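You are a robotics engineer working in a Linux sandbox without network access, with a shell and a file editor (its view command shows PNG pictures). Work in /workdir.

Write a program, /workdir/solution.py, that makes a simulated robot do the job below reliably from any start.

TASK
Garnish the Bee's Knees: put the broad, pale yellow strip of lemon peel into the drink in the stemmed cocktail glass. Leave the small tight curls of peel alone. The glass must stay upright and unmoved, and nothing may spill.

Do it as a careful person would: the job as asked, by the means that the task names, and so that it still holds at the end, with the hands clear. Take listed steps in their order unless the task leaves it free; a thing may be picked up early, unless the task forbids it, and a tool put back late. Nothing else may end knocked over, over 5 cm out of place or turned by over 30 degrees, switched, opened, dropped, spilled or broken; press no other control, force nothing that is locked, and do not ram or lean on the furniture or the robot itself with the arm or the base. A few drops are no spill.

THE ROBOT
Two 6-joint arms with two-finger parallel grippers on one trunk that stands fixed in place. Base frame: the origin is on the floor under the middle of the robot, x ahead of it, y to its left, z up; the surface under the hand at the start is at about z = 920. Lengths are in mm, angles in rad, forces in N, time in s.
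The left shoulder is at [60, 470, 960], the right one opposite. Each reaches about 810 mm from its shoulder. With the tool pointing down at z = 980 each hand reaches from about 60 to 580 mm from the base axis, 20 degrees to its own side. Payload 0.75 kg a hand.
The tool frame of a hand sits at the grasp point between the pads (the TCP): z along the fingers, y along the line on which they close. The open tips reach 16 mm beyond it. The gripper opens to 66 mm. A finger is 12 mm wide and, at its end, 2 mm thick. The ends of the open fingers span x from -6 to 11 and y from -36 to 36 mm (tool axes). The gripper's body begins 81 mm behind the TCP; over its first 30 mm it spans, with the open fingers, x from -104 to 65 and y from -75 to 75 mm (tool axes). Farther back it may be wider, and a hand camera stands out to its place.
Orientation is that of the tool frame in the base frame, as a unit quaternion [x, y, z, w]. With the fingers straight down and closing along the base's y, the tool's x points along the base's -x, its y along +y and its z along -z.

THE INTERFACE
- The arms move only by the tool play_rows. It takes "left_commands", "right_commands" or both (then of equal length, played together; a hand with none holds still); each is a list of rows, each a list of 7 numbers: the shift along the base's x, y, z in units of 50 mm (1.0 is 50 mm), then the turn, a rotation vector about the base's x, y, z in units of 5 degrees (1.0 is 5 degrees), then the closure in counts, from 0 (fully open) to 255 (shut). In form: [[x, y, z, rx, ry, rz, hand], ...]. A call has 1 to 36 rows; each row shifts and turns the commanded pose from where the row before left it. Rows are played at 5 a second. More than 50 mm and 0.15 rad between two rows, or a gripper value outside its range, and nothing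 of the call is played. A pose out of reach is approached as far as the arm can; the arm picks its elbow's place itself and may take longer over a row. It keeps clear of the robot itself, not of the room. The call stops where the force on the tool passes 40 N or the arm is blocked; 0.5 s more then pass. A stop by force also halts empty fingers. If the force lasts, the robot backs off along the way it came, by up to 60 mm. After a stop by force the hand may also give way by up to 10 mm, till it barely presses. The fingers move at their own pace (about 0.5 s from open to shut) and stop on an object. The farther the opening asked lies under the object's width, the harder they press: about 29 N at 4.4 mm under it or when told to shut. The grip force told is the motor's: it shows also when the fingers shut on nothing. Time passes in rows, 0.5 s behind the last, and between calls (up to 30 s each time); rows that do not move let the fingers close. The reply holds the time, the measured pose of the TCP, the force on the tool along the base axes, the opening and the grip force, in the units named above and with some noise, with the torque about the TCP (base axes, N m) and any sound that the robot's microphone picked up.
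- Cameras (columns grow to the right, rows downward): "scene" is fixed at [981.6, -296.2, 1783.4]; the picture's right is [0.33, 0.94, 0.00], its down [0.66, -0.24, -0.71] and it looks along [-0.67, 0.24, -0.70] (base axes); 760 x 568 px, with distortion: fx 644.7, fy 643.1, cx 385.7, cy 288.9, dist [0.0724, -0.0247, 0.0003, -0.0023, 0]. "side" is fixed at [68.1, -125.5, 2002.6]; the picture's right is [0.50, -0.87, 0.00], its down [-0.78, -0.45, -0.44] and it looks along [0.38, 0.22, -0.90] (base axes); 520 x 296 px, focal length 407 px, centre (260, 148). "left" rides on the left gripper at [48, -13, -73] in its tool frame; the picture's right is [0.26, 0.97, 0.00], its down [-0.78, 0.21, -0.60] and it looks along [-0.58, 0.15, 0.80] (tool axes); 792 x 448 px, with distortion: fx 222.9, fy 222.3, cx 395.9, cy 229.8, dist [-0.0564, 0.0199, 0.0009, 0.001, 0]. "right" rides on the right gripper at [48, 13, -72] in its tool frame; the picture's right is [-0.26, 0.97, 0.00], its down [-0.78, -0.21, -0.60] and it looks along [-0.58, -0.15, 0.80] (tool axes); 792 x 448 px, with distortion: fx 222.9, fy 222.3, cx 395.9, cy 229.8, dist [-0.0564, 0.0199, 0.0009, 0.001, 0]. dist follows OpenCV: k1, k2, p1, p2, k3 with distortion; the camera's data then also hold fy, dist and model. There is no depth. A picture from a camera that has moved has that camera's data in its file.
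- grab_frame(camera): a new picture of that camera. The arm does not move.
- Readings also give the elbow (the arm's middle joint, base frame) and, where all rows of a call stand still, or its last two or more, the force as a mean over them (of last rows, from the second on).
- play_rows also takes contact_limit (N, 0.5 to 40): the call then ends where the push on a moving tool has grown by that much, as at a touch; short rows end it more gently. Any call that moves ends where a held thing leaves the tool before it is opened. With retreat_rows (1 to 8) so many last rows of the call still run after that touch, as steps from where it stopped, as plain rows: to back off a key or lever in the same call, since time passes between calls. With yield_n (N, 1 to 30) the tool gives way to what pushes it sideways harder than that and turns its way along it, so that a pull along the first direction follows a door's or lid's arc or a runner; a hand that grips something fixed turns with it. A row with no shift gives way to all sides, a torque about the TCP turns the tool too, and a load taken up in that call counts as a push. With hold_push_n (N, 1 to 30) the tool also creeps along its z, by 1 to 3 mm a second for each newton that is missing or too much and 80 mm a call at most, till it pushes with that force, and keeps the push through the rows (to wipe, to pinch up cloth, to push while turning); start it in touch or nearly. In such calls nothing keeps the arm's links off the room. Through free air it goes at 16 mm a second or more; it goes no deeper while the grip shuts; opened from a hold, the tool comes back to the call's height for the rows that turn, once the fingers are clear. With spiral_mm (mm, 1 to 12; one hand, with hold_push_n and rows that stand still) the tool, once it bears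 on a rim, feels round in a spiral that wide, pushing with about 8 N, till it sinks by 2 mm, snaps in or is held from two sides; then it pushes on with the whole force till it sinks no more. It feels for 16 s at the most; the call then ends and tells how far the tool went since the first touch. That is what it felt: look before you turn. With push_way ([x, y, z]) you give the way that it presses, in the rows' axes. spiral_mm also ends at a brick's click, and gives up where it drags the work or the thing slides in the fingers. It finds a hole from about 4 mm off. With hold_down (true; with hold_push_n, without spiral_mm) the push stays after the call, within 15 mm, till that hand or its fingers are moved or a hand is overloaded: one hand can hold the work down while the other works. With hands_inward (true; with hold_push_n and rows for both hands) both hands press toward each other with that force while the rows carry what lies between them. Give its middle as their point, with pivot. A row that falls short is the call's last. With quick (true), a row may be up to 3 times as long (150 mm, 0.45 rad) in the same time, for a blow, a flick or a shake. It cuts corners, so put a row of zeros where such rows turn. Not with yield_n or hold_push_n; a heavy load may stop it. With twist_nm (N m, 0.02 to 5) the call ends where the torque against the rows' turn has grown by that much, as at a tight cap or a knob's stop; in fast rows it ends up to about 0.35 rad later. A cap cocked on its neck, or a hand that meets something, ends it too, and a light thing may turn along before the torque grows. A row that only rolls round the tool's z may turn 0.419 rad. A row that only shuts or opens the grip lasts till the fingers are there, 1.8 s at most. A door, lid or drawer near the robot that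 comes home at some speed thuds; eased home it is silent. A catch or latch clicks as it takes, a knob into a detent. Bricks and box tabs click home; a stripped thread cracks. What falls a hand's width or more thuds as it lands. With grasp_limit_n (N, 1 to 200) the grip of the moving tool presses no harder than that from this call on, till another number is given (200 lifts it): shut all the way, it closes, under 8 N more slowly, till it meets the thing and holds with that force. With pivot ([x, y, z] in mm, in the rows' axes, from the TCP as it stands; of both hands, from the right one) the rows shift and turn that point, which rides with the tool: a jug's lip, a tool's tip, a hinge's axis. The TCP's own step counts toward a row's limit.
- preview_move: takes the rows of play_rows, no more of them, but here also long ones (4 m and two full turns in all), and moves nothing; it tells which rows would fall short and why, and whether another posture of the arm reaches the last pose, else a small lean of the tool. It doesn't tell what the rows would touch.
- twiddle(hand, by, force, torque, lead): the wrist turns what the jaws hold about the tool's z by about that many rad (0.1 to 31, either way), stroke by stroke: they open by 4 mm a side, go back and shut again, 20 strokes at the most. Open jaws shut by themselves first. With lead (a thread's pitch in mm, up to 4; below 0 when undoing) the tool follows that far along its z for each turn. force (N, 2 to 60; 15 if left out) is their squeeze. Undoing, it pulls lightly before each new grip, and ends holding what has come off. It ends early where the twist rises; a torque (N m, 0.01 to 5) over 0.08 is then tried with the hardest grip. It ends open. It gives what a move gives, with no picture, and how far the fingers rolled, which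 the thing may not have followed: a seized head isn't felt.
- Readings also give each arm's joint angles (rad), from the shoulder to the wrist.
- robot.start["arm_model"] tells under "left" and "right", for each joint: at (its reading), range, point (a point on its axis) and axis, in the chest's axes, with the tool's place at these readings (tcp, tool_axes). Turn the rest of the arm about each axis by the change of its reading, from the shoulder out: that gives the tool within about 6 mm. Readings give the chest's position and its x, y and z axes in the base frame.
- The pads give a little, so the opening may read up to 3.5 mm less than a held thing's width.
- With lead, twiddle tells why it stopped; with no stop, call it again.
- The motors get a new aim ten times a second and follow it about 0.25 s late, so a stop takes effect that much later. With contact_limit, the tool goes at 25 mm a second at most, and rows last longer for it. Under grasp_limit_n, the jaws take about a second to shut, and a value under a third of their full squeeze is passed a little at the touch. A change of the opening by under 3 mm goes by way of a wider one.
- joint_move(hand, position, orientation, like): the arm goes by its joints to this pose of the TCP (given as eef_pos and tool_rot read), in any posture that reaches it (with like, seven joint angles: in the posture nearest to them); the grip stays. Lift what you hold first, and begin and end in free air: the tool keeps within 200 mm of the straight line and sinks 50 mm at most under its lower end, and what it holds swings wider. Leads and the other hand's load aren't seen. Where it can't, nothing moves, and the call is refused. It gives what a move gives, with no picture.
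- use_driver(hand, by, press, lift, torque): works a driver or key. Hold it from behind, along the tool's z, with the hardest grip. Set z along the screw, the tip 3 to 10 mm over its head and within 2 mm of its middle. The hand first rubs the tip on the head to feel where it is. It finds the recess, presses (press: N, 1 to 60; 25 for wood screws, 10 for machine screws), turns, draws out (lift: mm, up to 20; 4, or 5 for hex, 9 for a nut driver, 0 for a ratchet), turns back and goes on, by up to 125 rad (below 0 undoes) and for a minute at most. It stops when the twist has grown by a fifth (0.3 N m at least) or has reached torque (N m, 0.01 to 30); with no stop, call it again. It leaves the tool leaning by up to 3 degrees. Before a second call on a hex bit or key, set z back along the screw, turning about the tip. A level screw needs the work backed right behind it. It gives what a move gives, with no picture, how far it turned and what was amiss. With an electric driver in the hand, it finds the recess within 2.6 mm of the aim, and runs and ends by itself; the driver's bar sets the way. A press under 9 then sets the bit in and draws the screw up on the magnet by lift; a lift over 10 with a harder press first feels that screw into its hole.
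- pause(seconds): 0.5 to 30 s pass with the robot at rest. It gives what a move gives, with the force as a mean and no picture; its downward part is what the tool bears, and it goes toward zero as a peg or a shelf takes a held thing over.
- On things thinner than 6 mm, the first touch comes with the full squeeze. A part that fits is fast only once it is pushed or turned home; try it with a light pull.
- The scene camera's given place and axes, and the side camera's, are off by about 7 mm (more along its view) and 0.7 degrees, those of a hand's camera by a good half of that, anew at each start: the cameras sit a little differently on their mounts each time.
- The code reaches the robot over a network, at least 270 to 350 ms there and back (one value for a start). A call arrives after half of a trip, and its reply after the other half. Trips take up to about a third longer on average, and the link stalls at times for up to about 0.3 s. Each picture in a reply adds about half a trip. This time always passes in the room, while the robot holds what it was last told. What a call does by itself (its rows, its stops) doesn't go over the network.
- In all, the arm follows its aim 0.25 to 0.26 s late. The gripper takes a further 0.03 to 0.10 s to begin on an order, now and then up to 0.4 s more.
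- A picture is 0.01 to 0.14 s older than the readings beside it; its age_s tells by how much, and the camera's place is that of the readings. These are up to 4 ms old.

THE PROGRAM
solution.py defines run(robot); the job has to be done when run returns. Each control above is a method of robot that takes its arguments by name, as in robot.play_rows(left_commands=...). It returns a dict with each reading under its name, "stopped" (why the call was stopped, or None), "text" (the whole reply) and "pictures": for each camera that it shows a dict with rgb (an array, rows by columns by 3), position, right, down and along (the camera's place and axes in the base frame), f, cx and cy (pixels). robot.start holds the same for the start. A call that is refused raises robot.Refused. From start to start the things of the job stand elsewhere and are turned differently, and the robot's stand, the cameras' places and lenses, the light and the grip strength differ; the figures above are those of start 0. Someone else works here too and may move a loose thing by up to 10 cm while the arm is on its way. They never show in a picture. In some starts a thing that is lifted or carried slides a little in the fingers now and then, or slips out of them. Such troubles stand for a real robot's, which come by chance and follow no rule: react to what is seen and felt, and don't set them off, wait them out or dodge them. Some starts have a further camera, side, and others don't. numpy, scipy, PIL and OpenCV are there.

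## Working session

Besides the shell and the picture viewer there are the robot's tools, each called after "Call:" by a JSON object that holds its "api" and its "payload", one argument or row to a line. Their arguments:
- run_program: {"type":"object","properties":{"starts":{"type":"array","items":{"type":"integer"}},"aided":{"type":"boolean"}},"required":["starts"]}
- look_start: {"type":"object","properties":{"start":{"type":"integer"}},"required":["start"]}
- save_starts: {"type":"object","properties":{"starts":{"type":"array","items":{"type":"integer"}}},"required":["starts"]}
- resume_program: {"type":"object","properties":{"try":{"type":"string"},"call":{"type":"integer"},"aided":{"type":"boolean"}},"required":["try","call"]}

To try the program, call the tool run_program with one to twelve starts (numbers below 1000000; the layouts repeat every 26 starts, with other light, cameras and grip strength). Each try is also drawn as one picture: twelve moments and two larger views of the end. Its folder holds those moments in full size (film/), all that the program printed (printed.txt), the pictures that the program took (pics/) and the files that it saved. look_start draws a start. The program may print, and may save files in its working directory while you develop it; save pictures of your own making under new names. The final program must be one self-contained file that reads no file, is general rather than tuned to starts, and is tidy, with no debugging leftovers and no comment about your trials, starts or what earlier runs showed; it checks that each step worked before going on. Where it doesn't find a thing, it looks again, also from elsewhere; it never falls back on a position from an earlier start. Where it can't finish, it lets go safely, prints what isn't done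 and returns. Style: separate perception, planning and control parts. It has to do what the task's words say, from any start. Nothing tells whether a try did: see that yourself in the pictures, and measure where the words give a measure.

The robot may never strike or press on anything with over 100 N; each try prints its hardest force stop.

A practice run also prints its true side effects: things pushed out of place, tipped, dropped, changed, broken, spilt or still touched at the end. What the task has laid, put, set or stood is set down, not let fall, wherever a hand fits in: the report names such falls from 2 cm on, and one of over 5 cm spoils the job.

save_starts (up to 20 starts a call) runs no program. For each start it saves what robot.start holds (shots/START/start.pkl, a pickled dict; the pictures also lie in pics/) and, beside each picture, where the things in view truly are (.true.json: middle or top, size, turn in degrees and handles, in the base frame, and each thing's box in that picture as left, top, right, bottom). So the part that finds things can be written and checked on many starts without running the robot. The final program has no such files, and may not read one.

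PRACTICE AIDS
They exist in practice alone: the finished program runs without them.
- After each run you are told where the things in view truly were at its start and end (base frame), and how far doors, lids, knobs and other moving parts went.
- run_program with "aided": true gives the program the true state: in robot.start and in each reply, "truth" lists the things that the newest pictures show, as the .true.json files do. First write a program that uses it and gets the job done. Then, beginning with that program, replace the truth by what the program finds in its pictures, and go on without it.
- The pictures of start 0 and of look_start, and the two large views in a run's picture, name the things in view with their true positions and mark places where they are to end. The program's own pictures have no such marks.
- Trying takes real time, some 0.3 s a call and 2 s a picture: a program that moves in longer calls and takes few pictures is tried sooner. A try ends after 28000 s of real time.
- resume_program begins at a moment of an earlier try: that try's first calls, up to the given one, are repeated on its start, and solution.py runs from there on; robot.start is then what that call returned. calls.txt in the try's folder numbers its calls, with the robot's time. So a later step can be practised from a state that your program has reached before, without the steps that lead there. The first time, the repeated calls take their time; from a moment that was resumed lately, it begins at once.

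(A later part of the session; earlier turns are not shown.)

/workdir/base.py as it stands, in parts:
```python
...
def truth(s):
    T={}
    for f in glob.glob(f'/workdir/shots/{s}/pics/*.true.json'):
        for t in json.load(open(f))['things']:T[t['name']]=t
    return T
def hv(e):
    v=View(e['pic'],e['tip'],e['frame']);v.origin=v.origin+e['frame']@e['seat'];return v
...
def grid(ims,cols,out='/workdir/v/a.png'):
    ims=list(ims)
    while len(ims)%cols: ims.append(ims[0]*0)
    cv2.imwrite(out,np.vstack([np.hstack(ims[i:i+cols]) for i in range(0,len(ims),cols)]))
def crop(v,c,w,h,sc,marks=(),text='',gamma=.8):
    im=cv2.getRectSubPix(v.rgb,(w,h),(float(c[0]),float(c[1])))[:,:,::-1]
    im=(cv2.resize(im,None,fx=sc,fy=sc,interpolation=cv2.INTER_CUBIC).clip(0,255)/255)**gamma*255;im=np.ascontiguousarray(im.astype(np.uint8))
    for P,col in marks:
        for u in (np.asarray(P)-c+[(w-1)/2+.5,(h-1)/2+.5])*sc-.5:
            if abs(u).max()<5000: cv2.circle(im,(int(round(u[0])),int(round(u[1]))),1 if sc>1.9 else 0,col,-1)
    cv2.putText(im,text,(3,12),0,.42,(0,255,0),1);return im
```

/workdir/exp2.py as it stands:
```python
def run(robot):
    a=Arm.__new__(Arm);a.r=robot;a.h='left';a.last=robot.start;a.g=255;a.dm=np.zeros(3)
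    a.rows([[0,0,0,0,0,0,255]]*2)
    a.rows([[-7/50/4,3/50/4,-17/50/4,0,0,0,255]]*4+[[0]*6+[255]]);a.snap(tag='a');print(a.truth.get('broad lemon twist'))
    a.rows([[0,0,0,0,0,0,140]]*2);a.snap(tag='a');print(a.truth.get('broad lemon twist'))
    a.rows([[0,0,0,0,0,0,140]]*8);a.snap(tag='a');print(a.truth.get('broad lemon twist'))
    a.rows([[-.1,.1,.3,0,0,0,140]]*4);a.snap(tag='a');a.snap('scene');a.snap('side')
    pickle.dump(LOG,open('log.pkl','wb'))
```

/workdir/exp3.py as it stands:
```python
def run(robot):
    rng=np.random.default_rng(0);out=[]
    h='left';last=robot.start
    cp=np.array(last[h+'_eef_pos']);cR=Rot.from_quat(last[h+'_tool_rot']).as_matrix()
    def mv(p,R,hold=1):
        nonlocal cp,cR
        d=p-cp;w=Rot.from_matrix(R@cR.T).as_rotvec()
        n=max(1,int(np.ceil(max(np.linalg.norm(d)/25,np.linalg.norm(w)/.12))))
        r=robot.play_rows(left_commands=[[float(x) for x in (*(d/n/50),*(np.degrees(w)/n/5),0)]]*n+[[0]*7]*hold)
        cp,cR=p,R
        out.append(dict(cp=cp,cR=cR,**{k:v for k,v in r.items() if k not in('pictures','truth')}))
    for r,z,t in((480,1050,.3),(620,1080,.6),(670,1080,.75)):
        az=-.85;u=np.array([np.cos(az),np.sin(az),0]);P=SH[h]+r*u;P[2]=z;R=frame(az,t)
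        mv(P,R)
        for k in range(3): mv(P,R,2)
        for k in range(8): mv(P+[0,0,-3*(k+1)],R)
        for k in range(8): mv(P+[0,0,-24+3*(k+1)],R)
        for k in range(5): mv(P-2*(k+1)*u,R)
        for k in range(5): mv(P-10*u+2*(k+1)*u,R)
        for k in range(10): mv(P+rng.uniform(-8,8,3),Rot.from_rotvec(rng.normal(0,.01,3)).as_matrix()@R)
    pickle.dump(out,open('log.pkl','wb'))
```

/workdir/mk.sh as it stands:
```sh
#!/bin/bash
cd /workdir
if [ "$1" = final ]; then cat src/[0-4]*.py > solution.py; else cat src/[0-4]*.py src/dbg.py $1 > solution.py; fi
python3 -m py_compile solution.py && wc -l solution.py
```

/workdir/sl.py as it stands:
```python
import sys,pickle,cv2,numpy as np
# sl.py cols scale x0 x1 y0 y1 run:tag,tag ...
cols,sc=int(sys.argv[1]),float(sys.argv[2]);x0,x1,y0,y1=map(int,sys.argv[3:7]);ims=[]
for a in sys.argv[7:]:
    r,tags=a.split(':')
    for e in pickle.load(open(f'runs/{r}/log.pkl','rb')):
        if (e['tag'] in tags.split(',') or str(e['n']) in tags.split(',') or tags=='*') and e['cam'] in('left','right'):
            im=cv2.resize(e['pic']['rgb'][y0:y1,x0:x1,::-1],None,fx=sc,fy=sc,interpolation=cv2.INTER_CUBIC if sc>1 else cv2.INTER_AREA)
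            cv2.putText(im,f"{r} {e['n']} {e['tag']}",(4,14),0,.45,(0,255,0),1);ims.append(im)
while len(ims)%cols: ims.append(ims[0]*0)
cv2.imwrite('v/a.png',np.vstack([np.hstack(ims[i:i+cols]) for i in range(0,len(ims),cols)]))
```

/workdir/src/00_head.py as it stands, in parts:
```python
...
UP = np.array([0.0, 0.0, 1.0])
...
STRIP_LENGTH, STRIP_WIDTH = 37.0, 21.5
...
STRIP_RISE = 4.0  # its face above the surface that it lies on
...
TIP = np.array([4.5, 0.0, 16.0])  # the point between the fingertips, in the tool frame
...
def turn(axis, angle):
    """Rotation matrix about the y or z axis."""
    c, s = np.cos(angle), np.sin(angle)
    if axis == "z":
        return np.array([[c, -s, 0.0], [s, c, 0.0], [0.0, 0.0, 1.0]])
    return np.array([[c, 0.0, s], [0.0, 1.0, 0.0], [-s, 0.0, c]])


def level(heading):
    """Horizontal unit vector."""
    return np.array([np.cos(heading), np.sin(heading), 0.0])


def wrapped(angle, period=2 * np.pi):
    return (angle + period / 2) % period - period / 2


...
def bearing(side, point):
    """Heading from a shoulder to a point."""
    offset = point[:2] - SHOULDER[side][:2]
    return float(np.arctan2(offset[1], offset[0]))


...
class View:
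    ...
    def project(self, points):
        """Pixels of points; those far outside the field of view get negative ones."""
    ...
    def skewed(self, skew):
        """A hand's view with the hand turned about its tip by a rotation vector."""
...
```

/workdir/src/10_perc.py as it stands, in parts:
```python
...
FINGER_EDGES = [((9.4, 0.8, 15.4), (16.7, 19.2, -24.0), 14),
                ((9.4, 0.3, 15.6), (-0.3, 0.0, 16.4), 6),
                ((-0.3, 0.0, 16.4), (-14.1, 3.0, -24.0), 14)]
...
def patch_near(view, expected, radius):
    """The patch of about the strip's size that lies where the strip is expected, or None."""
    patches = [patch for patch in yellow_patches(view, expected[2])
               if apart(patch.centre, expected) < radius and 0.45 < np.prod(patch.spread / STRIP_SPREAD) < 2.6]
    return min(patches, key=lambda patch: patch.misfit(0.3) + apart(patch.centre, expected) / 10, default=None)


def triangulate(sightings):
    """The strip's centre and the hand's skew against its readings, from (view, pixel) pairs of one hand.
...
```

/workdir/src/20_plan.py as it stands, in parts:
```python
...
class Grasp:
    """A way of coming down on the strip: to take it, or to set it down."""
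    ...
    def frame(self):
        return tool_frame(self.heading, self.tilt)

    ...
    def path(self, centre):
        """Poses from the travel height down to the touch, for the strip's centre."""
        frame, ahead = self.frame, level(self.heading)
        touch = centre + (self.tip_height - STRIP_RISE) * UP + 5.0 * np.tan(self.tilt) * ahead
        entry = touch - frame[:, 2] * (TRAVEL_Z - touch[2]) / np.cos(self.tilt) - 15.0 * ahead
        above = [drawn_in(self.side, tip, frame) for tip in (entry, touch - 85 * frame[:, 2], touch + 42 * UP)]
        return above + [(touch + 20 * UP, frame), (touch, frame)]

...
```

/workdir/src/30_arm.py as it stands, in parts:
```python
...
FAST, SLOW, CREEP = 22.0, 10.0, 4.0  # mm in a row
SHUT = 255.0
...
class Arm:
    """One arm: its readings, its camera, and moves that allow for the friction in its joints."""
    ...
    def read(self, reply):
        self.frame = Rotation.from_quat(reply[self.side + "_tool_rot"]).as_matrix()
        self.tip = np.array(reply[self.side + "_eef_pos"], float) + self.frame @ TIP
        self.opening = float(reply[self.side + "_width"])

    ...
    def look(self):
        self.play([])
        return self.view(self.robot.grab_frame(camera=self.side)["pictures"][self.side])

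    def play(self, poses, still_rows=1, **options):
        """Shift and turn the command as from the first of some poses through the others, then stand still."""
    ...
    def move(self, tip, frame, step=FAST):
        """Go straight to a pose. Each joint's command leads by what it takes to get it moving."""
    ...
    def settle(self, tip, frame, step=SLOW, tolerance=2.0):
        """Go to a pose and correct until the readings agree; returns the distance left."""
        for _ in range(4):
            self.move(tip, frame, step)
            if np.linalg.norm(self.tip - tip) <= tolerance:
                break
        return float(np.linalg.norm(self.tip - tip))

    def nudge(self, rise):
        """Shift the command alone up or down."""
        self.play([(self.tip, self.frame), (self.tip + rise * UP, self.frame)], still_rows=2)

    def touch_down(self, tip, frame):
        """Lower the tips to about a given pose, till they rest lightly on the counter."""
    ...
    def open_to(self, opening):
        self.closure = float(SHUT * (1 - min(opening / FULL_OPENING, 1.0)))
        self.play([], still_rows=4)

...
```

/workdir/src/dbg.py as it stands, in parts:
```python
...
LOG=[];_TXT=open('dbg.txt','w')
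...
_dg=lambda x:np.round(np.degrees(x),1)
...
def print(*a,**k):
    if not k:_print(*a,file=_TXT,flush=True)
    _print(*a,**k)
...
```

Call:
{"api": "run_program", "payload": {
  "starts": [6,8],
  "aided": true
}}

```text
start 6: the program ran to its end; ended at 372 s after 214 calls; force stops 0; side effects: none; picture: runs/008_start6/film.png
truly, at the start (base frame, mm): broad lemon twist middle [415.0, 218.0, 924.0], turned 81.0 degrees; cocktail glass middle [467.0, 132.0, 979.0], turned 175.0 degrees; lemon wedge middle [423.0, -448.0, 940.0]; cutting board middle [480.0, -450.0, 926.0], turned -90.0 degrees; lemon half middle [505.0, -405.0, 951.0], turned -90.0 degrees; lemon half middle [515.0, -490.0, 951.0], turned -50.0 degrees; lemon twist middle [327.0, -214.0, 932.0], turned -79.0 degrees; lemon twist middle [359.0, -217.0, 932.0], turned -90.0 degrees; lemon twist middle [343.0, -202.0, 932.0], turned -89.0 degrees; garnish dish middle [358.0, -210.0, 929.0], turned -90.0 degrees; coaster middle [410.0, -730.0, 923.0], turned -85.0 degrees; lemon middle [568.0, -244.0, 953.0]; lemon dish middle [553.0, -220.0, 939.0], turned -90.0 degrees; lemon middle [545.0, -195.0, 951.0]; small funnel middle [615.0, -660.0, 964.0], turned -90.0 degrees; lemon reamer middle [678.0, -375.0, 951.0], turned 90.0 degrees
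truly, at the end (base frame, mm): cocktail glass middle [467.0, 128.0, 979.0], turned 179.0 degrees; lemon wedge middle [423.0, -448.0, 940.0]; cutting board middle [480.0, -450.0, 926.0], turned -90.0 degrees; lemon half middle [505.0, -405.0, 951.0], turned -90.0 degrees; lemon half middle [515.0, -490.0, 951.0], turned -50.0 degrees; lemon twist middle [327.0, -214.0, 932.0], turned -79.0 degrees; cocktail strainer middle [475.0, 680.0, 925.0], turned 110.0 degrees; lemon twist middle [359.0, -217.0, 932.0], turned -90.0 degrees; lemon twist middle [343.0, -202.0, 932.0], turned -89.0 degrees; garnish dish middle [358.0, -210.0, 929.0], turned -90.0 degrees; coaster middle [410.0, -730.0, 923.0], turned -85.0 degrees; jigger middle [615.0, 535.0, 978.0], turned -90.0 degrees; lemon middle [568.0, -244.0, 953.0]; lemon dish middle [553.0, -220.0, 939.0], turned -90.0 degrees; lemon middle [545.0, -195.0, 951.0]; small funnel middle [615.0, -660.0, 964.0], turned -90.0 degrees
truly, parts that move: honey syrup bottle stopper turns from 0 (shut) to 180 (open) degrees: -63.8 at the start, -63.8 to -63.8 on the way, -63.8 at the end; honey syrup bottle bail turns from 0 (shut) to 170 (open) degrees: 160.2 at the start, 160.2 to 160.2 on the way, 160.2 at the end; honey syrup bottle lever turns from 0 (shut) to 135 (open) degrees: 25 at the start, 25 to 25 on the way, 25 at the end; lemon juice bottle lever turns from 0 (shut) to 135 (open) degrees: 24.3 at the start, 24.3 to 24.3 on the way, 24.3 at the end; lemon juice bottle bail turns from 0 (shut) to 170 (open) degrees: 168.1 at the start, 168.1 to 168.1 on the way, 168.1 at the end
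Looking again, as the fingers missed the strip.
Looking again, as the fingers missed the strip.
Looking again, as the fingers missed the strip.
Looking again, as the left arm stopped (stopped in row 4 (left hand): the held thing left the tool; the commanded pose is now the measured one).
Looking again, as the strip is no longer in the fingers.
Looking again, as the strip isn't in the drink.
Done: the strip of peel is in the drink.

start 8: the program ran to its end; ended at 236 s after 125 calls; force stops 0; side effects: none; picture: runs/008_start8/film.png
truly, at the start (base frame, mm): broad lemon twist middle [447.0, 115.0, 924.0], turned 129.0 degrees; cocktail glass middle [650.0, -129.0, 979.0], turned -17.0 degrees; lemon wedge middle [373.0, -548.0, 940.0]; lemon half middle [455.0, -505.0, 951.0], turned -90.0 degrees; cutting board middle [430.0, -550.0, 926.0], turned -90.0 degrees; cocktail strainer middle [425.0, 580.0, 925.0], turned 110.0 degrees; lemon half middle [465.0, -590.0, 951.0], turned -50.0 degrees; jigger middle [565.0, 435.0, 978.0], turned -90.0 degrees; lemon twist middle [533.0, -314.0, 932.0], turned -79.0 degrees; lemon twist middle [549.0, -302.0, 932.0], turned -89.0 degrees; lemon twist middle [565.0, -317.0, 932.0], turned -90.0 degrees; garnish dish middle [564.0, -310.0, 929.0], turned -90.0 degrees; ice cube middle [629.0, 601.0, 962.0], turned -159.0 degrees; ice cube middle [645.0, 568.0, 962.0], turned 93.0 degrees; shaker lid middle [705.0, 415.0, 1097.0], turned -90.0 degrees; ice cube middle [666.0, 584.0, 984.0], turned 5.0 degrees
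truly, at the end (base frame, mm): broad lemon twist middle [649.0, -129.0, 997.0], turned 25.0 degrees; cocktail glass middle [650.0, -129.0, 979.0], turned -17.0 degrees; lemon wedge middle [373.0, -548.0, 940.0]; lemon half middle [455.0, -505.0, 951.0], turned -90.0 degrees; cutting board middle [430.0, -550.0, 926.0], turned -90.0 degrees; cocktail strainer middle [425.0, 580.0, 925.0], turned 110.0 degrees; lemon half middle [465.0, -590.0, 951.0], turned -50.0 degrees; jigger middle [565.0, 435.0, 978.0], turned -90.0 degrees; lemon twist middle [533.0, -314.0, 932.0], turned -79.0 degrees; lemon twist middle [549.0, -302.0, 932.0], turned -89.0 degrees; lemon twist middle [565.0, -317.0, 932.0], turned -90.0 degrees; garnish dish middle [564.0, -310.0, 929.0], turned -90.0 degrees; ice cube middle [629.0, 601.0, 962.0], turned -159.0 degrees; ice cube middle [645.0, 568.0, 962.0], turned 93.0 degrees; shaker lid middle [705.0, 415.0, 1097.0], turned -90.0 degrees; ice cube middle [666.0, 584.0, 984.0], turned 5.0 degrees
truly, parts that move: honey syrup bottle lever turns from 0 (shut) to 135 (open) degrees: 25 at the start, 25 to 25 on the way, 25 at the end; honey syrup bottle stopper turns from 0 (shut) to 180 (open) degrees: -63.8 at the start, -63.8 to -63.8 on the way, -63.8 at the end; honey syrup bottle bail turns from 0 (shut) to 170 (open) degrees: 160.2 at the start, 160.2 to 160.2 on the way, 160.2 at the end; lemon juice bottle stopper turns from 0 (shut) to 180 (open) degrees: -157.3 at the start, -157.3 to -157.3 on the way, -157.3 at the end; lemon juice bottle bail turns from 0 (shut) to 170 (open) degrees: 168.1 at the start, 168.1 to 168.1 on the way, 168.1 at the end; lemon juice bottle lever turns from 0 (shut) to 135 (open) degrees: 24.3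 at the start, 24.3 to 24.3 on the way, 24.3 at the end
Looking again, as the fingers missed the strip.
Looking again, as the right arm stopped (stopped in row 8 (right hand): the held thing left the tool; the commanded pose is now the measured one).
Looking again, as the strip is no longer in the fingers.
Done: the strip of peel is in the drink.
```

```bash
cd /workdir && cat > sd.sh <<'E'
#!/bin/bash
# compact debug view
grep -v -E "^  mv|^  nudge" runs/$1/dbg.txt | sed -E 's/ +/ /g; s/\[ /[/g; s/\. / /g; s/stopped in row/row/; s/; the commanded pose is now the measured one//' | cut -c1-150
E
chmod +x sd.sh; ./sd.sh 008_start6 | grep -v -E "^ tri" | head -120
```

```text
PICK [423.5 215.8 924 ] 14.6 [474.5 128.8 1038 ] 0.73 left -98.9 35.0 21.5 0.6
 patch [-11.1 22.1 0 ] tip [-28.6 -104.3 -163.3] sp [9 5.4] h 81.5 mis 0.2
 patch [-1.3 -4.3 0 ] tip [-9.8 -47.8 -70.1] sp [8.7 5.2] h 81.0 mis 0.3
 patch [-0.3 -4.4 0 ] tip [0.3 -1.7 -41.8] sp [9 5.2] h 80.8 mis 0.2
 patch [0.7 0.3 0 ] tip [1.7 2.8 -18.6] sp [9.6 5.4] h 81.6 mis 0.0
 touch 23 err [0.1 -0.9 -1.8] F [-0.6 1 6.9]
 patch [-0.1 -1.7 0 ] tip [0.4 2.6 1.1] sp [9.3 5.3] h 81.1 mis 1.2
 TRUE twist [408.0, 194.0, 924.0]
 shut 26 0.0 False
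Looking again, as the fingers missed the strip.
PICK [415.5 194.8 924 ] 13.9 [474.6 128.6 1038 ] 0.78 left -81.9 40.0 21.5 1.1
 patch [-16.2 22.4 0 ] tip [7.6 -125.7 -163.8] sp [8.8 5.4] h -77.8 mis 0.3
 patch [-0.1 -6.8 0 ] tip [5 -56.3 -66.7] sp [8.5 5.2] h -78.4 mis 0.4
 patch [0.9 -5 0 ] tip [1.9 -1.7 -38.1] sp [8.9 5.1] h -78.1 mis 0.2
 patch [0.5 0.3 0 ] tip [-0.1 4.6 -18.6] sp [9.5 5.3] h -77.3 mis 0.0
 touch 54 err [1.6 -0.6 -2.4] F [-4.4 1.3 4.3]
 patch [1 -3.7 0 ] tip [-1.2 1 0.8] sp [9.7 5.4] h -77.8 mis 1.1
 TRUE twist [414.0, 137.0, 924.0]
 shut 57 0.0 False
Looking again, as the fingers missed the strip.
PICK [421.9 142.4 924 ] 7.4 [474.7 128.4 1038 ] 0.79 left -3.7 45.0 37.0 17.1
 patch [16.9 -15.5 0 ] tip [191.2 -26.9 -162.3] sp [11.1 7.2] h -74.6 mis 1.9
 patch [-16.3 2.3 0 ] tip [38.9 -0.9 -59 ] sp [10.9 6.7] h -77.2 mis 1.2
 patch [0.1 0.2 0 ] tip [-4.9 0.6 -41.1] sp [10.8 6 ] h -80.3 mis 0.5
 patch [1.7 -1.1 0 ] tip [-4.4 0.3 -21.4] sp [11.1 6.2] h -80.5 mis 0.7
 touch 86 err [2.3 -2 1.2] F [0.1 0.9 3 ]
 patch [-3.4 -0.1 0 ] tip [-10.7 2.2 0.5] sp [10.4 5.7] h -75.1 mis 2.0
 touch 93 err [0.7 -0.6 0.5] F [0.9 3.2 2.2]
 patch [-1.9 0.1 0 ] tip [-7.6 1 0.5] sp [10.1 5.7] h -74.1 mis 2.4
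 touch 98 err [1.4 -1.8 0.3] F [-0.2 2.6 1.1]
 patch [-0.5 -0 0 ] tip [-6.9 2.1 0.5] sp [10.1 5.7] h -74.2 mis 2.1
 TRUE twist [433.0, 141.0, 926.0]
 shut 101 0.0 False
Looking again, as the fingers missed the strip.
PICK [441.2 149 924 ] 6.3 [474.7 128.5 1038 ] 0.79 left -30.0 45.0 37.0 12.9
 patch [3.9 -12.5 0 ] tip [153 -101 -165.7] sp [10.7 8.3] h 41.9 mis 3.6
 patch [-9.2 -3.1 0 ] tip [40 -30.2 -56 ] sp [11.1 8.4] h 37.6 mis 3.8
 patch [0.7 2.2 0 ] tip [-3.7 4.1 -40.9] sp [11 7.5] h 46.9 mis 2.3
 patch [1.1 -1 0 ] tip [-5.4 2.7 -21.2] sp [11 8.2] h 42.3 mis 3.5
 touch 130 err [0.1 -1 -1.7] F [0.7 1.4 2.1]
 patch [5.4 -1.5 0 ] tip [0.9 2 0.4] sp [12.6 9.6] h 16.3 mis 7.0
 touch 139 err [-0 -1.9 -0.2] F [-0.3 1.2 2.6]
 patch [0 0.3 0 ] tip [-4.4 4.7 0.4] sp [12.3 9.5] h 20.3 mis 6.6
 TRUE glass [467.0, 128.0, 979.0]
 shut 142 36.7 True
 TRUE twist [426.0, 147.0, 939.0]
 TRUE twist [425.0, 143.0, 924.0]
 !! 144 ['row 4 (left hand): the held thing left the tool']
Looking again, as the left arm stopped (row 4 (left hand): the held thing left the tool).
Looking again, as the strip is no longer in the fingers.
 rim [468.6 131.1 1035.2] [0.6 0.9] 0.91 top ['7:0.80', '7:0.74']
 rim [467.7 128.8 1034.8] [1 0.3] 1.00 top ['8:0.84', '154:0.30']
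 rim [467 127.4 1034.7] [1.1 0.2] 1.01 top ['127:0.27', '124:0.27']
 SERVE tilt 27.5 base drink
 drink 4.0
 drink 4.0
Looking again, as the strip isn't in the drink.
PICK [428.8 147.8 924 ] 16.7 [475 124.5 1038 ] 0.78 left -35.6 45.0 37.0 10.4
 patch [1.8 -4.9 0 ] tip [144.9 -106.7 -166.5] sp [10.4 6.6] h 52.9 mis 1.0
 patch [-7.8 -4.7 0 ] tip [38.4 -38.3 -56.1] sp [10.4 6.3] h 51.1 mis 0.6
 patch [1.6 0.8 0 ] tip [-2.8 3.9 -40.9] sp [10.5 5.8] h 52.3 mis 0.2
 patch [0.5 -0.6 0 ] tip [-4.6 3.9 -21.8] sp [10.5 5.9] h 55.2 mis 0.3
 touch 184 err [-0.4 -1.1 -0.2] F [1.2 0.9 2 ]
 patch [-1 0.8 0 ] tip [-4.7 4.9 0.3] sp [10.3 6.1] h 57.6 mis 3.3
 TRUE twist [423.0, 137.0, 924.0]
 shut 187 37.1 True
 TRUE twist [427.0, 146.0, 936.0]
 TRUE twist [426.0, 138.0, 965.0]
 TRUE twist [390.0, 179.0, 987.0]
 TRUE twist [283.0, 252.0, 1085.0]
 fingers True
 TRUE twist [434.0, 158.0, 1158.0]
 rim [468.6 131.1 1035 ] [0.8 0.8] 0.92 top ['7:0.75', '149:0.27']
 TRUE twist [457.0, 143.0, 1108.0]
 rim [467.5 129 1034.8] [1 0.5] 1.01 top ['8:0.86', '145:0.25']
 TRUE twist [468.0, 130.0, 1081.0]
 rim [466.6 127.5 1034.8] [0.9 0.7] 1.00 top ['160:0.29', '161:0.28']
 SERVE tilt 27.5 base drink
 drink 0.0
 fingers True
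 TRUE twist [468.0, 127.0, 1056.0]
 TRUE twist [468.0, 127.0, 1038.0]
 TRUE twist [468.0, 127.0, 1031.0]
 TRUE twist [467.0, 128.0, 997.0]
 fingers False
 drink 2904.0
Done: the strip of peel is in the drink.
```

```bash
cd /workdir && python3 sl.py 7 1.1 300 500 80 270 008_start6:straddle,check_held,serve 008_start8:straddle,check_held,serve; grep -B3 -A8 -m1 " touch" runs/008_start6/dbg.txt | cut -c1-120;grep -A7 -m1 " shut" runs/008_start6/dbg.txt | head -3
```

```text
  mv 21 l [410 219 915] err [ 0.  -1.1  3.3] F 10 st 418 w 43.2
  nudge -3.0 [410.3 218.1 918.3] 43.6 F [ 1.3  1.  15.2]
  nudge 5.3 [410.  218.2 918.2] 43.2 F [-0.6  1.   6.9]
 touch 23 err [ 0.1 -0.9 -1.8] F [-0.6  1.   6.9]
 patch [-0.1 -1.7  0. ] tip [0.4 2.6 1.1] sp [9.3 5.3] h 81.1 mis 1.2
   TRUE twist [408.0, 194.0, 924.0]
 shut 26 0.0 False
Looking again, as the fingers missed the strip.
  mv 28 l [409 218 940] err [ 0.2  0.6 -7.1] F 10 st 426 w 43.2
  mv 29 l [410 228 966] err [ 0.7  0.3 -0.6] F 10 st 430 w 43.2
  mv 30 l [419 283 992] err [ 0.6 -0.5  1.2] F 8 st 438 w 43.2
  mv 31 l [ 443  341 1088] err [-0.8  0.2  4.5] F 20 st 505 w 43.2
 shut 26 0.0 False
Looking again, as the fingers missed the strip.
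  mv 28 l [409 218 940] err [ 0.2  0.6 -7.1] F 10 st 426 w 43.2
```

View /workdir/v/a.png

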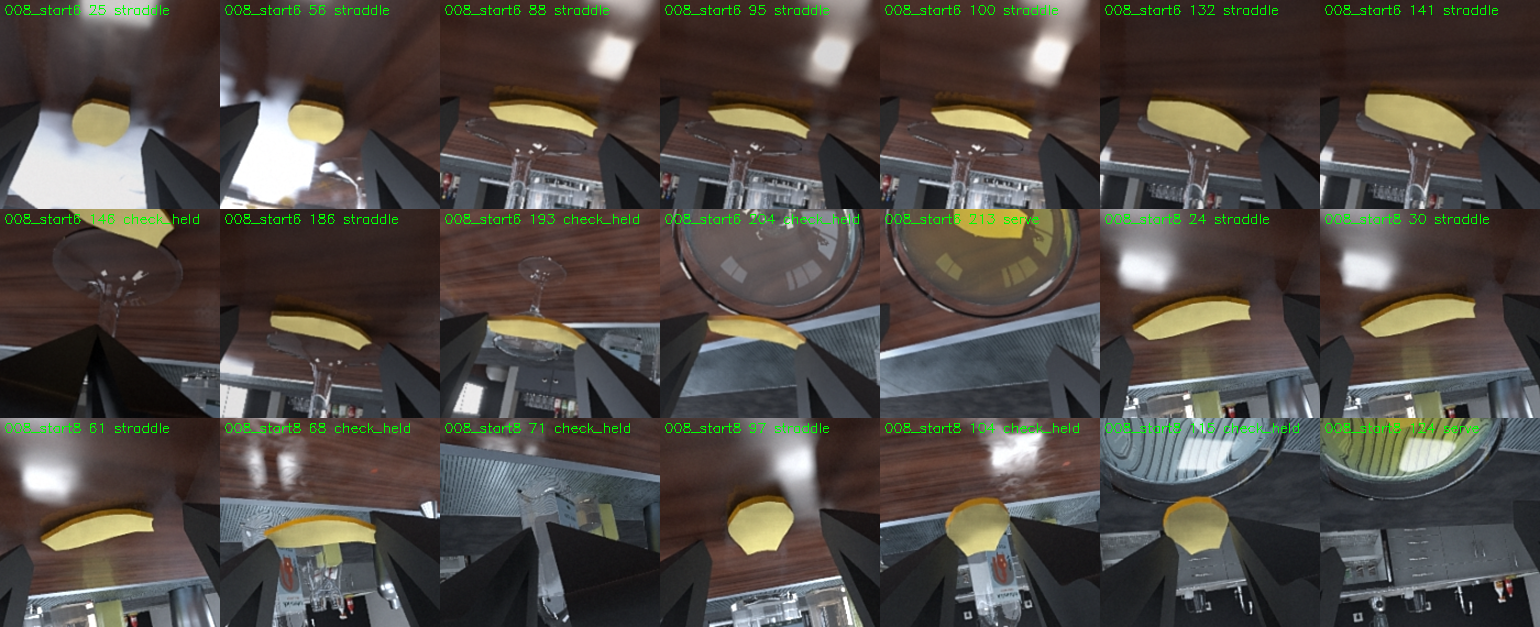

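```bash
cd /workdir && ./sd.sh 008_start8 | grep -v -E "^ tri" | head -70; grep -E "mv (6[0-9]|7[0-2]) " runs/008_start8/dbg.txt; grep -n "shut\|limit" exp2.py exp3.py | cut -c1-220
```

```text
PICK [449.1 109.1 924 ] 16.8 [650.3 -136.6 1038 ] 0.85 right 37.9 45.0 37.0 3.7
 patch [-13 -5.4 0 ] tip [125.6 102.4 -163.8] sp [10 6.] h -54.9 mis 0.4
 patch [4.8 2 0 ] tip [49 37.5 -57.1] sp [9.9 6 ] h -55.1 mis 0.3
 patch [1.3 2.9 0 ] tip [-0.5 -0.8 -38.4] sp [9.8 5.6] h -54.7 mis 0.6
 patch [-0.2 -0.3 0 ] tip [-4 -2.5 -19.4] sp [10.1 5.9] h -52.5 mis 0.5
 touch 22 err [2.5 3.7 -0.8] F [-8.7 -13.9 1 ]
 patch [1 0.5 0 ] tip [-5.4 -6.1 0.4] sp [10.5 6.4] h -52.5 mis 1.3
 touch 28 err [0.5 -0.1 0.3] F [-1.7 -3.4 -9 ]
 patch [-0.3 -0.5 0 ] tip [-4.9 -3.9 -0.3] sp [10.4 6.3] h -53.2 mis 1.1
 shut 31 0.0 False
Looking again, as the fingers missed the strip.
PICK [448.8 109.3 924 ] 16.7 [650.3 -136.7 1038 ] 0.86 right 37.4 45.0 37.0 3.9
 patch [-13.5 -5.6 0 ] tip [124.6 100.4 -159.4] sp [10 5.9] h -56.6 mis 0.3
 patch [4.8 2.1 0 ] tip [51.1 35.2 -56.9] sp [9.8 5.9] h -55.9 mis 0.3
 patch [1.6 3.3 0 ] tip [-2.4 -0.4 -40.8] sp [9.8 5.6] h -55.2 mis 0.5
 patch [-0.2 0.1 0 ] tip [-4.9 -2 -17.7] sp [10.1 5.9] h -52.5 mis 0.5
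 touch 59 err [1.3 1 -1.3] F [-5.8 -12 1.1]
 patch [2 0.3 0 ] tip [-3.2 -3.7 0.5] sp [10.5 6.5] h -53.8 mis 1.8
 shut 62 36.4 True
 TRUE twist [446.0, 114.0, 946.0]
 TRUE twist [443.0, 112.0, 973.0]
 TRUE twist [388.0, 71.0, 990.0]
 TRUE twist [307.0, 4.0, 1096.0]
 fingers True
 TRUE twist [414.0, 88.0, 924.0]
 !! 69 ['heard: thud', 'row 8 (right hand): the held thing left the tool']
Looking again, as the right arm stopped (row 8 (right hand): the held thing left the tool).
 fingers False
Looking again, as the strip is no longer in the fingers.
PICK [414.8 81.5 924 ] 17.3 [650.3 -136.7 1038 ] 0.86 right 13.1 45.0 21.5 2.9
 patch [-16.8 -1.9 0 ] tip [152.7 34.7 -156.9] sp [10.4 5.2] h 1.5 mis 0.4
 patch [5.8 0.9 0 ] tip [61.1 14.1 -58.8] sp [10.6 5.2] h 2.2 mis 0.1
 patch [3.1 2.1 0 ] tip [-1 1.5 -40.5] sp [10.5 5.1] h 1.3 mis 0.1
 patch [-0 0.2 0 ] tip [-4.2 -2.6 -18.9] sp [11.4 5.3] h 2.0 mis 0.3
 touch 95 err [2.4 -0.6 -1.5] F [-1.8 -1.7 5.3]
 patch [3.7 0.2 0 ] tip [-3.5 -0.3 0.5] sp [12.7 5.3] h 2.2 mis 1.0
 shut 98 21.6 True
 TRUE twist [412.0, 84.0, 942.0]
 TRUE twist [407.0, 84.0, 973.0]
 TRUE twist [338.0, 72.0, 989.0]
 TRUE twist [239.0, 43.0, 1093.0]
 fingers True
 TRUE twist [568.0, -180.0, 1134.0]
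 rim [648.6 -129.3 1034 ] [-1.7 -0.2] 0.77 top ['8:0.69', '8:0.69']
 TRUE twist [613.0, -148.0, 1096.0]
 rim [647 -131.3 1035.1] [0.4 0.4] 0.72 top ['43:0.53', '20:0.26']
 TRUE twist [630.0, -139.0, 1078.0]
 rim [649.2 -130.7 1035.5] [-1.3 -0.5] 0.79 top ['6:0.71', '34:0.51']
 SERVE tilt 47.5 base drink
 drink 0.0
 fingers True
 TRUE twist [648.0, -128.0, 1057.0]
 TRUE twist [651.0, -128.0, 1042.0]
 TRUE twist [649.0, -129.0, 1032.0]
 TRUE twist [649.0, -129.0, 997.0]
 fingers False
 drink 3030.0
Done: the strip of peel is in the drink.
  mv 63 r [451 114 942] err [-0.4 -0.7 -0.8] F 10 st 584 w 36.4
  mv 64 r [446 109 966] err [1.  1.2 1.7] F 39 st 579 w 36.4
  mv 65 r [392  70 984] err [ 1.6 -0.1  1.5] F 21 st 528 w 36.4
  mv 66 r [ 310    3 1088] err [-0.1  0.   3.4] F 19 st 494 w 36.4
```

```bash
cd /workdir && cat > exp5.py <<'E'

TRIALS=[(t,o,0,6.0,0.) for t in (10,40) for o in (0,3,-3,6,-6,9,-9)]
def _run(robot):
    import sys
    arm=Arm(robot,'left');off=np.zeros(3);zc=None
    tr=lambda:np.array(robot.truth['twist']['centre'],float)
    axis=np.radians(robot.truth['twist']['turn_deg'] if 'turn_deg' in robot.truth['twist'] else 53)
    b=bearing('left',tr());hd=b+wrapped(axis-b,np.pi);last=None;skew=np.zeros(3)
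    global D
    DD=D;D=lambda *a:None
    for tilt,o,end,force,stop in TRIALS:
      try:
        g=Grasp('left',hd,np.radians(tilt),STRIP_LENGTH if end else STRIP_WIDTH)
        arm.open_to(g.opening);c=tr()+off;c[2]=924+off[2]
        if last!=(tilt,end):
            S=[];skew=np.zeros(3);arm.move(np.r_[arm.tip[:2],max(arm.tip[2],1000)],arm.frame)
            for st in range(3):
                arm.move(*g.path(c)[st]);v=arm.look();p=patch_near(v.skewed(skew),c,70);S.append((v,v.skewed(skew).project(p.centre[None])));c,skew,_=triangulate(S)
            last=(tilt,end);DD('skew',_dg(skew))
        fr=lambda:Rotation.from_rotvec(-skew).as_matrix()@g.frame
        arm.move(g.path(c)[2][0]-12*UP,fr());p=patch_near(arm.look().skewed(skew),c,60);c=p.centre
        hd=hd+wrapped(p.heading+end*np.pi/2-hd,np.pi);g.heading=hd;off=c-tr()
        t=g.path(c)[-1][0]+o*level(hd);arm.settle(t+14*UP,fr(),tolerance=1.5);arm.touch_down(t,fr());arm.nudge(-2.)
        c[2]=arm.tip[2]-g.tip_height+STRIP_RISE;off[2]=c[2]-924
        v=arm.look();LOG[-1].update(tag='down',skew=skew,tilt=tilt,hd=hd);p=patch_near(v.skewed(skew),c,30);m=turn('z',-hd)@(p.centre-arm.tip);T0=tr();n=robot.n
        arm.closure=SHUT*(1-stop/66);arm.play([],still_rows=4,grasp_limit_n=force);w1=arm.opening
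        arm.nudge(3.);w2=arm.opening;arm.look();LOG[-1].update(tag='shut');T1=tr();w3=w4=-1;down=arm.tip
        if w2>stop+1:
            try:
                arm.move(down+14*UP,fr(),CREEP);w3=arm.opening;arm.look();LOG[-1].update(tag='up');T2=tr();arm.read(robot.pause(seconds=12));arm.look();LOG[-1].update(tag='wait');w4=arm.opening
            except Setback: pass
            arm.move(down+1*UP,fr(),CREEP)
        arm.open_to(g.opening);arm.move(down+25*UP,fr(),SLOW)
        DD(n,'t',tilt,'o',o,'F',force,'stop',stop,'meas',m[:2],'w',np.array([w1,w2,w3,w4]),'shut move',(turn('z',-hd)@(T1-T0)).round(),'total',(turn('z',-hd)@(tr()-T0)).round())
      except Setback as e: DD('setback',e)
E
python3 -c "
import json;print([t for t in json.load(open('shots/12/pics/000_scene.true.json'))['things'] if 'broad' in t['name']])"; ./mk.sh exp5.py
```

```text
[{'name': 'broad lemon twist', 'centre': [480.0, 328.0, 924.0], 'size': [30.0, 22.0, 27.0], 'yaw': -127.0, 'tilt': 38, 'foot_top_z': [904.0, 944.0], 'box': [499, 499, 520, 532]}]
1269 solution.py
```

Call:
{"api": "run_program", "payload": {
  "starts": [12],
  "aided": true
}}

```text
start 12: the program ran to its end; ended at 594 s after 333 calls; force stops 0; side effects: none; picture: runs/009_start12/film.png
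truly, at the start (base frame, mm): broad lemon twist middle [480.0, 328.0, 924.0], turned -127.0 degrees; cocktail glass middle [594.0, -48.0, 979.0], turned 146.0 degrees; lemon wedge middle [373.0, -448.0, 940.0]; cutting board middle [430.0, -450.0, 926.0], turned -90.0 degrees; lemon half middle [465.0, -490.0, 951.0], turned -50.0 degrees; lemon half middle [455.0, -405.0, 951.0], turned -90.0 degrees; coaster middle [360.0, -730.0, 923.0], turned -85.0 degrees; lemon twist middle [403.0, -214.0, 932.0], turned -79.0 degrees; lemon twist middle [435.0, -217.0, 932.0], turned -90.0 degrees; lemon twist middle [419.0, -202.0, 932.0], turned -89.0 degrees; garnish dish middle [434.0, -210.0, 929.0], turned -90.0 degrees; small funnel middle [565.0, -660.0, 964.0], turned -90.0 degrees; gin bottle cap middle [670.0, 195.0, 1218.0], turned -120.0 degrees; empty swing-top bottle stopper middle [705.0, -545.0, 1113.0], turned to -0.0 degrees (shut 0.0, open 180.0); empty swing-top bottle bail middle [705.0, -545.0, 1093.0], turned to -0.0 degrees (shut 0.0, open 170.0); empty swing-top bottle lever middle [712.0, -545.0, 1068.0], turned to -0.0 degrees (shut 0.0, open 135.0)
truly, at the end (base frame, mm): broad lemon twist middle [661.0, 489.0, 924.0], turned -45.0 degrees; cocktail glass middle [594.0, -48.0, 979.0], turned 146.0 degrees; jigger middle [581.0, 561.0, 978.0], turned -97.0 degrees; cocktail shaker middle [705.0, 515.0, 995.0], turned -90.0 degrees; cocktail strainer middle [425.0, 680.0, 925.0], turned 110.0 degrees; ice cube middle [645.0, 668.0, 962.0], turned 93.0 degrees; shaker lid middle [705.0, 515.0, 1097.0], turned -90.0 degrees; ice cube middle [678.0, 668.0, 961.0], turned 121.0 degrees; ice cube middle [629.0, 701.0, 962.0], turned -159.0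 degrees; ice cube middle [666.0, 684.0, 984.0], turned 5.0 degrees; ice cube middle [707.0, 650.0, 986.0], turned -51.0 degrees; honey syrup bottle stopper middle [677.0, 325.0, 1034.0], turned to -63.8 degrees (shut 0.0, open 180.0); lemon wedge middle [373.0, -448.0, 940.0]; lemon juice bottle middle [730.0, 356.0, 1014.0], turned -80.0 degrees; ice tub middle [685.0, 700.0, 962.0], turned -90.0 degrees; ice cube middle [708.0, 682.0, 986.0], turned -23.0 degrees
truly, parts that move: empty swing-top bottle stopper turns from 0 (shut) to 180 (open) degrees: -0 at the start, -0 to -0 on the way, -0 at the end; empty swing-top bottle bail turns from 0 (shut) to 170 (open) degrees: -0 at the start, -0 to -0 on the way, -0 at the end; empty swing-top bottle lever turns from 0 (shut) to 135 (open) degrees: -0 at the start, -0 to -0 on the way, -0 at the end; honey syrup bottle stopper turns from 0 (shut) to 180 (open) degrees: -63.8 at the start, -63.8 to -63.8 on the way, -63.8 at the end; honey syrup bottle bail turns from 0 (shut) to 170 (open) degrees: 160.2 at the start, 160.2 to 160.2 on the way, 160.2 at the end; honey syrup bottle lever turns from 0 (shut) to 135 (open) degrees: 25 at the start, 25 to 25 on the way, 25 at the end; lemon juice bottle lever turns from 0 (shut) to 135 (open) degrees: 24.3 at the start, 24.3 to 24.3 on the way, 24.3 at the end; lemon juice bottle bail turns from 0 (shut) to 170 (open) degrees: 168.1 at the start, 168.1 to 168.1 on the way, 168.1 at the end
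```

```bash
cd /workdir && sleep 1; ls runs | tail -1; cat runs/009_start12/dbg.txt 2>/dev/null | sed -E 's/ +/ /g'
```

```text
009_start12
skew [-2.7 2.7 0.8]
22 t 10 o 0 F 6.0 stop 0.0 meas [-5. -0.4] w [34.6 28.8 21.6 21.6] shut move [-0. 4. 0.] total [0. 3. 0.]
47 t 10 o 3 F 6.0 stop 0.0 meas [-3.8 0.4] w [38.9 33.1 0. 0. ] shut move [0. 0. 0.] total [0. 1. 0.]
72 t 10 o -3 F 6.0 stop 0.0 meas [1.9 0.5] w [37.8 31. 21.2 21.2] shut move [-0. 2. 0.] total [-0. 4. 0.]
98 t 10 o 6 F 6.0 stop 0.0 meas [-7.5 1.6] w [31. 22. 21.2 21.2] shut move [-0. 2. 0.] total [-0. 2. 0.]
125 t 10 o -6 F 6.0 stop 0.0 meas [ 3.9 -0.9] w [29.9 29.5 10.1 0. ] shut move [-1. 1. 0.] total [2. 4. 0.]
150 t 10 o 9 F 6.0 stop 0.0 meas [-10.1 -0.5] w [36.7 32. 12.2 0. ] shut move [-1. 1. 0.] total [19. 2. 0.]
175 t 10 o -9 F 6.0 stop 0.0 meas [ 8.9 -0.3] w [ 0. 0. -1. -1.] shut move [16. 17. 0.] total [16. 17. 0.]
skew [-1.7 3.5 -0.8]
202 t 40 o 0 F 6.0 stop 0.0 meas [-4.7 -0.1] w [32.8 27.4 6.8 0. ] shut move [-1. 3. 0.] total [15. -0. 0.]
229 t 40 o 3 F 6.0 stop 0.0 meas [-10.8 -0.7] w [20.9 20.9 20.5 20.5] shut move [-1. 3. 0.] total [-1. 1. 0.]
setback the left arm stopped (stopped in row 4 (left hand): the held thing left the tool; the commanded pose is now the measured one)
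268 t 40 o 6 F 6.0 stop 0.0 meas [-14.6 -1.7] w [19.4 19.4 -1. -1. ] shut move [-1. 1. 0.] total [2. 2. 0.]
288 t 40 o -6 F 6.0 stop 0.0 meas [ 1. -1.8] w [18. 18. -1. -1.] shut move [4. 3. 1.] total [ 16. -11. 0.]
308 t 40 o 9 F 6.0 stop 0.0 meas [-16.8 -2.1] w [14.8 14.8 -1. -1. ] shut move [-6. 2. 1.] total [-11. -2. 0.]
327 t 40 o -9 F 6.0 stop 0.0 meas [ 1.5 -5.3] w [ 0. 0. -1. -1.] shut move [ 83. -37. 0.] total [ 83. -37. 0.]
```

```bash
cd /workdir && cat > t8.py <<'E'
from base import *
L=pickle.load(open('runs/009_start12/log.pkl','rb'));ims=[]
for n in (22,72,98,125,202,229):
    k=[i for i,e in enumerate(L) if e['n']==n][0]
    for e in L[k:k+3:2]:
        v=hv(e);P=[]
        for sg in(1,-1):
            for a,b,_ in FINGER_EDGES:
                pts=(np.add(a,np.linspace(0,1,12)[:,None]*np.subtract(b,a))+[0,e['opening']/2,0])*[1,sg,1];P.append(v.project(v.tip+(pts-TIP)@v.frame.T))
        ims.append(crop(v,v.project(v.tip[None])[0],126,110,3,[(np.vstack(P),(0,255,0))],f"{e['n']} {e['tag']} {e['opening']}",.6))
grid(ims,4)
E
python3 t8.py
```

```text
(no output)
```

View /workdir/v/a.png

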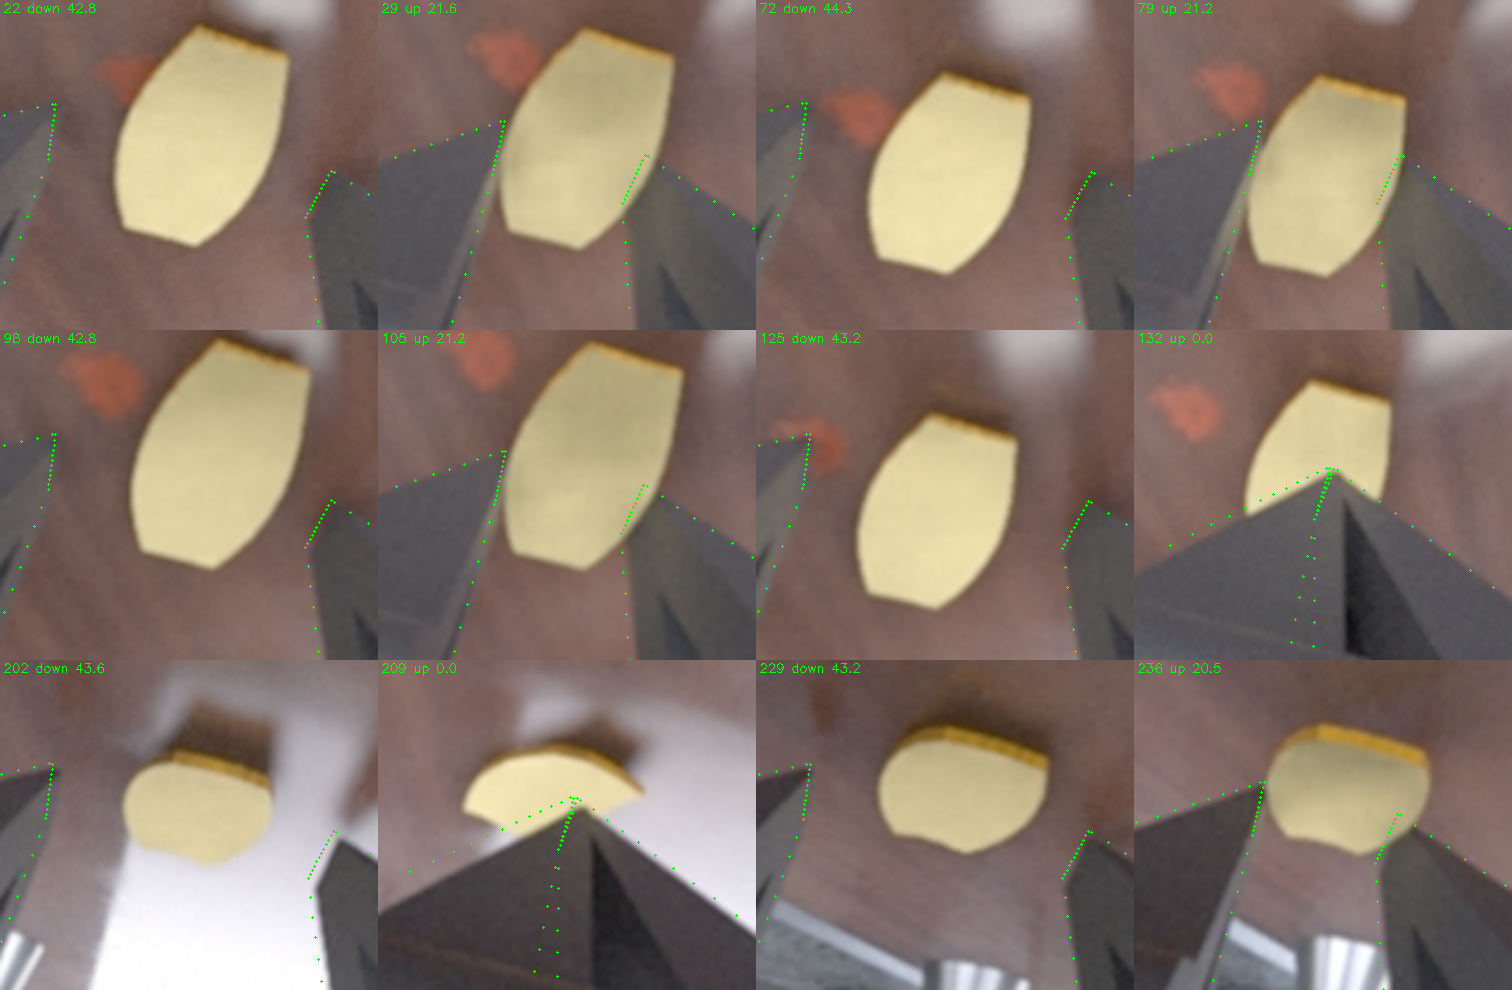

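```bash
cd /workdir && cat > exp5.py <<'E'

TRIALS=[(t,o,0,F,0.) for t,O in ((15,(2,5,-1,8,-4)),(40,(3,6,0,9,-3))) for o in O for F in (6.,14.)]
def _run(robot):
    arm=Arm(robot,'left');off=np.zeros(3);HOME=np.array([410.,200,924])
    tr=lambda:np.array(robot.truth['twist']['centre'],float)
    hd=0.;last=None;skew=np.zeros(3)
    global D
    DD=D;D=lambda *a:None
    for tilt,o,end,force,stop in TRIALS:
      try:
        if tr()[0]>560 or tr()[1]>330 or tr()[1]<40: DD('out of area');break
        hd=np.radians(robot.truth['twist']['yaw'])+end*np.pi/2;hd=-.4+wrapped(hd+.4,np.pi) if last is None or abs(wrapped(hd-g.heading,np.pi))>.3 else g.heading
        g=Grasp('left',hd,np.radians(tilt),STRIP_LENGTH if end else STRIP_WIDTH)
        arm.open_to(g.opening);c=tr()+off;c[2]=924+off[2]
        if last!=(tilt,end):
            S=[];skew=np.zeros(3);arm.move(np.r_[arm.tip[:2],max(arm.tip[2],1000)],arm.frame)
            for st in range(3):
                arm.move(*g.path(c)[st]);v=arm.look();p=patch_near(v.skewed(skew),c,70);S.append((v,v.skewed(skew).project(p.centre[None])));c,skew,_=triangulate(S)
            last=(tilt,end);DD('skew',_dg(skew))
        fr=lambda:Rotation.from_rotvec(-skew).as_matrix()@g.frame
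        arm.move(g.path(c)[2][0]-14*UP,fr());p=patch_near(arm.look().skewed(skew),c,60);c=p.centre;LOG[-1].update(tag='hover',skew=skew,tilt=tilt,hd=hd)
        hd=hd+wrapped(p.heading+end*np.pi/2-hd,np.pi);g.heading=hd;off=c-tr()
        t=g.path(c)[-1][0]+o*level(hd);arm.settle(t+14*UP,fr(),tolerance=1.5);arm.touch_down(t,fr())
        c[2]=arm.tip[2]-g.tip_height+STRIP_RISE;off[2]=c[2]-924
        v=arm.look();LOG[-1].update(tag='down',skew=skew,tilt=tilt,hd=hd);p=patch_near(v.skewed(skew),c,30);m=turn('z',-hd)@(p.centre-arm.tip);T0=tr();n=robot.n;z0=arm.tip[2]
        arm.closure=SHUT*(1-stop/66);arm.play([],still_rows=4,grasp_limit_n=force);W=[arm.opening]
        while arm.opening>g.span+1 and len(W)<10: arm.nudge(2.);W.append(arm.opening)
        T1=tr();w3=w4=-1;down=arm.tip;ok=False
        if arm.opening>stop+1:
            try:
                arm.move(down+14*UP,fr(),CREEP);w3=arm.opening;arm.look();LOG[-1].update(tag='up')
                if arm.opening>10:
                    g.heading=-.3 if not end else g.heading;down=g.path(HOME+off)[-1][0]
                    arm.move(down+30*UP+[0,40,0],fr()@turn('z',.3));arm.move(down+14*UP,fr());arm.look();LOG[-1].update(tag='wait');w4=arm.opening;ok=w4>10
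                    arm.move(down,fr(),CREEP)
            except Setback: pass
        arm.open_to(g.opening);arm.move(np.r_[arm.tip[:2],down[2]+28],fr(),SLOW)
        DD(n,'t',tilt,'o',o,'F',force,'meas',m[:2],'W',np.array(W),np.array([w3,w4]),'OK' if ok else 'FAIL','shut move',(turn('z',-hd)@(T1-T0)).round(),'' if ok else (turn('z',-hd)@(tr()-T0)).round())
      except Setback as e: DD('setback',e)
E
./mk.sh exp5.py
```

```text
1273 solution.py
```

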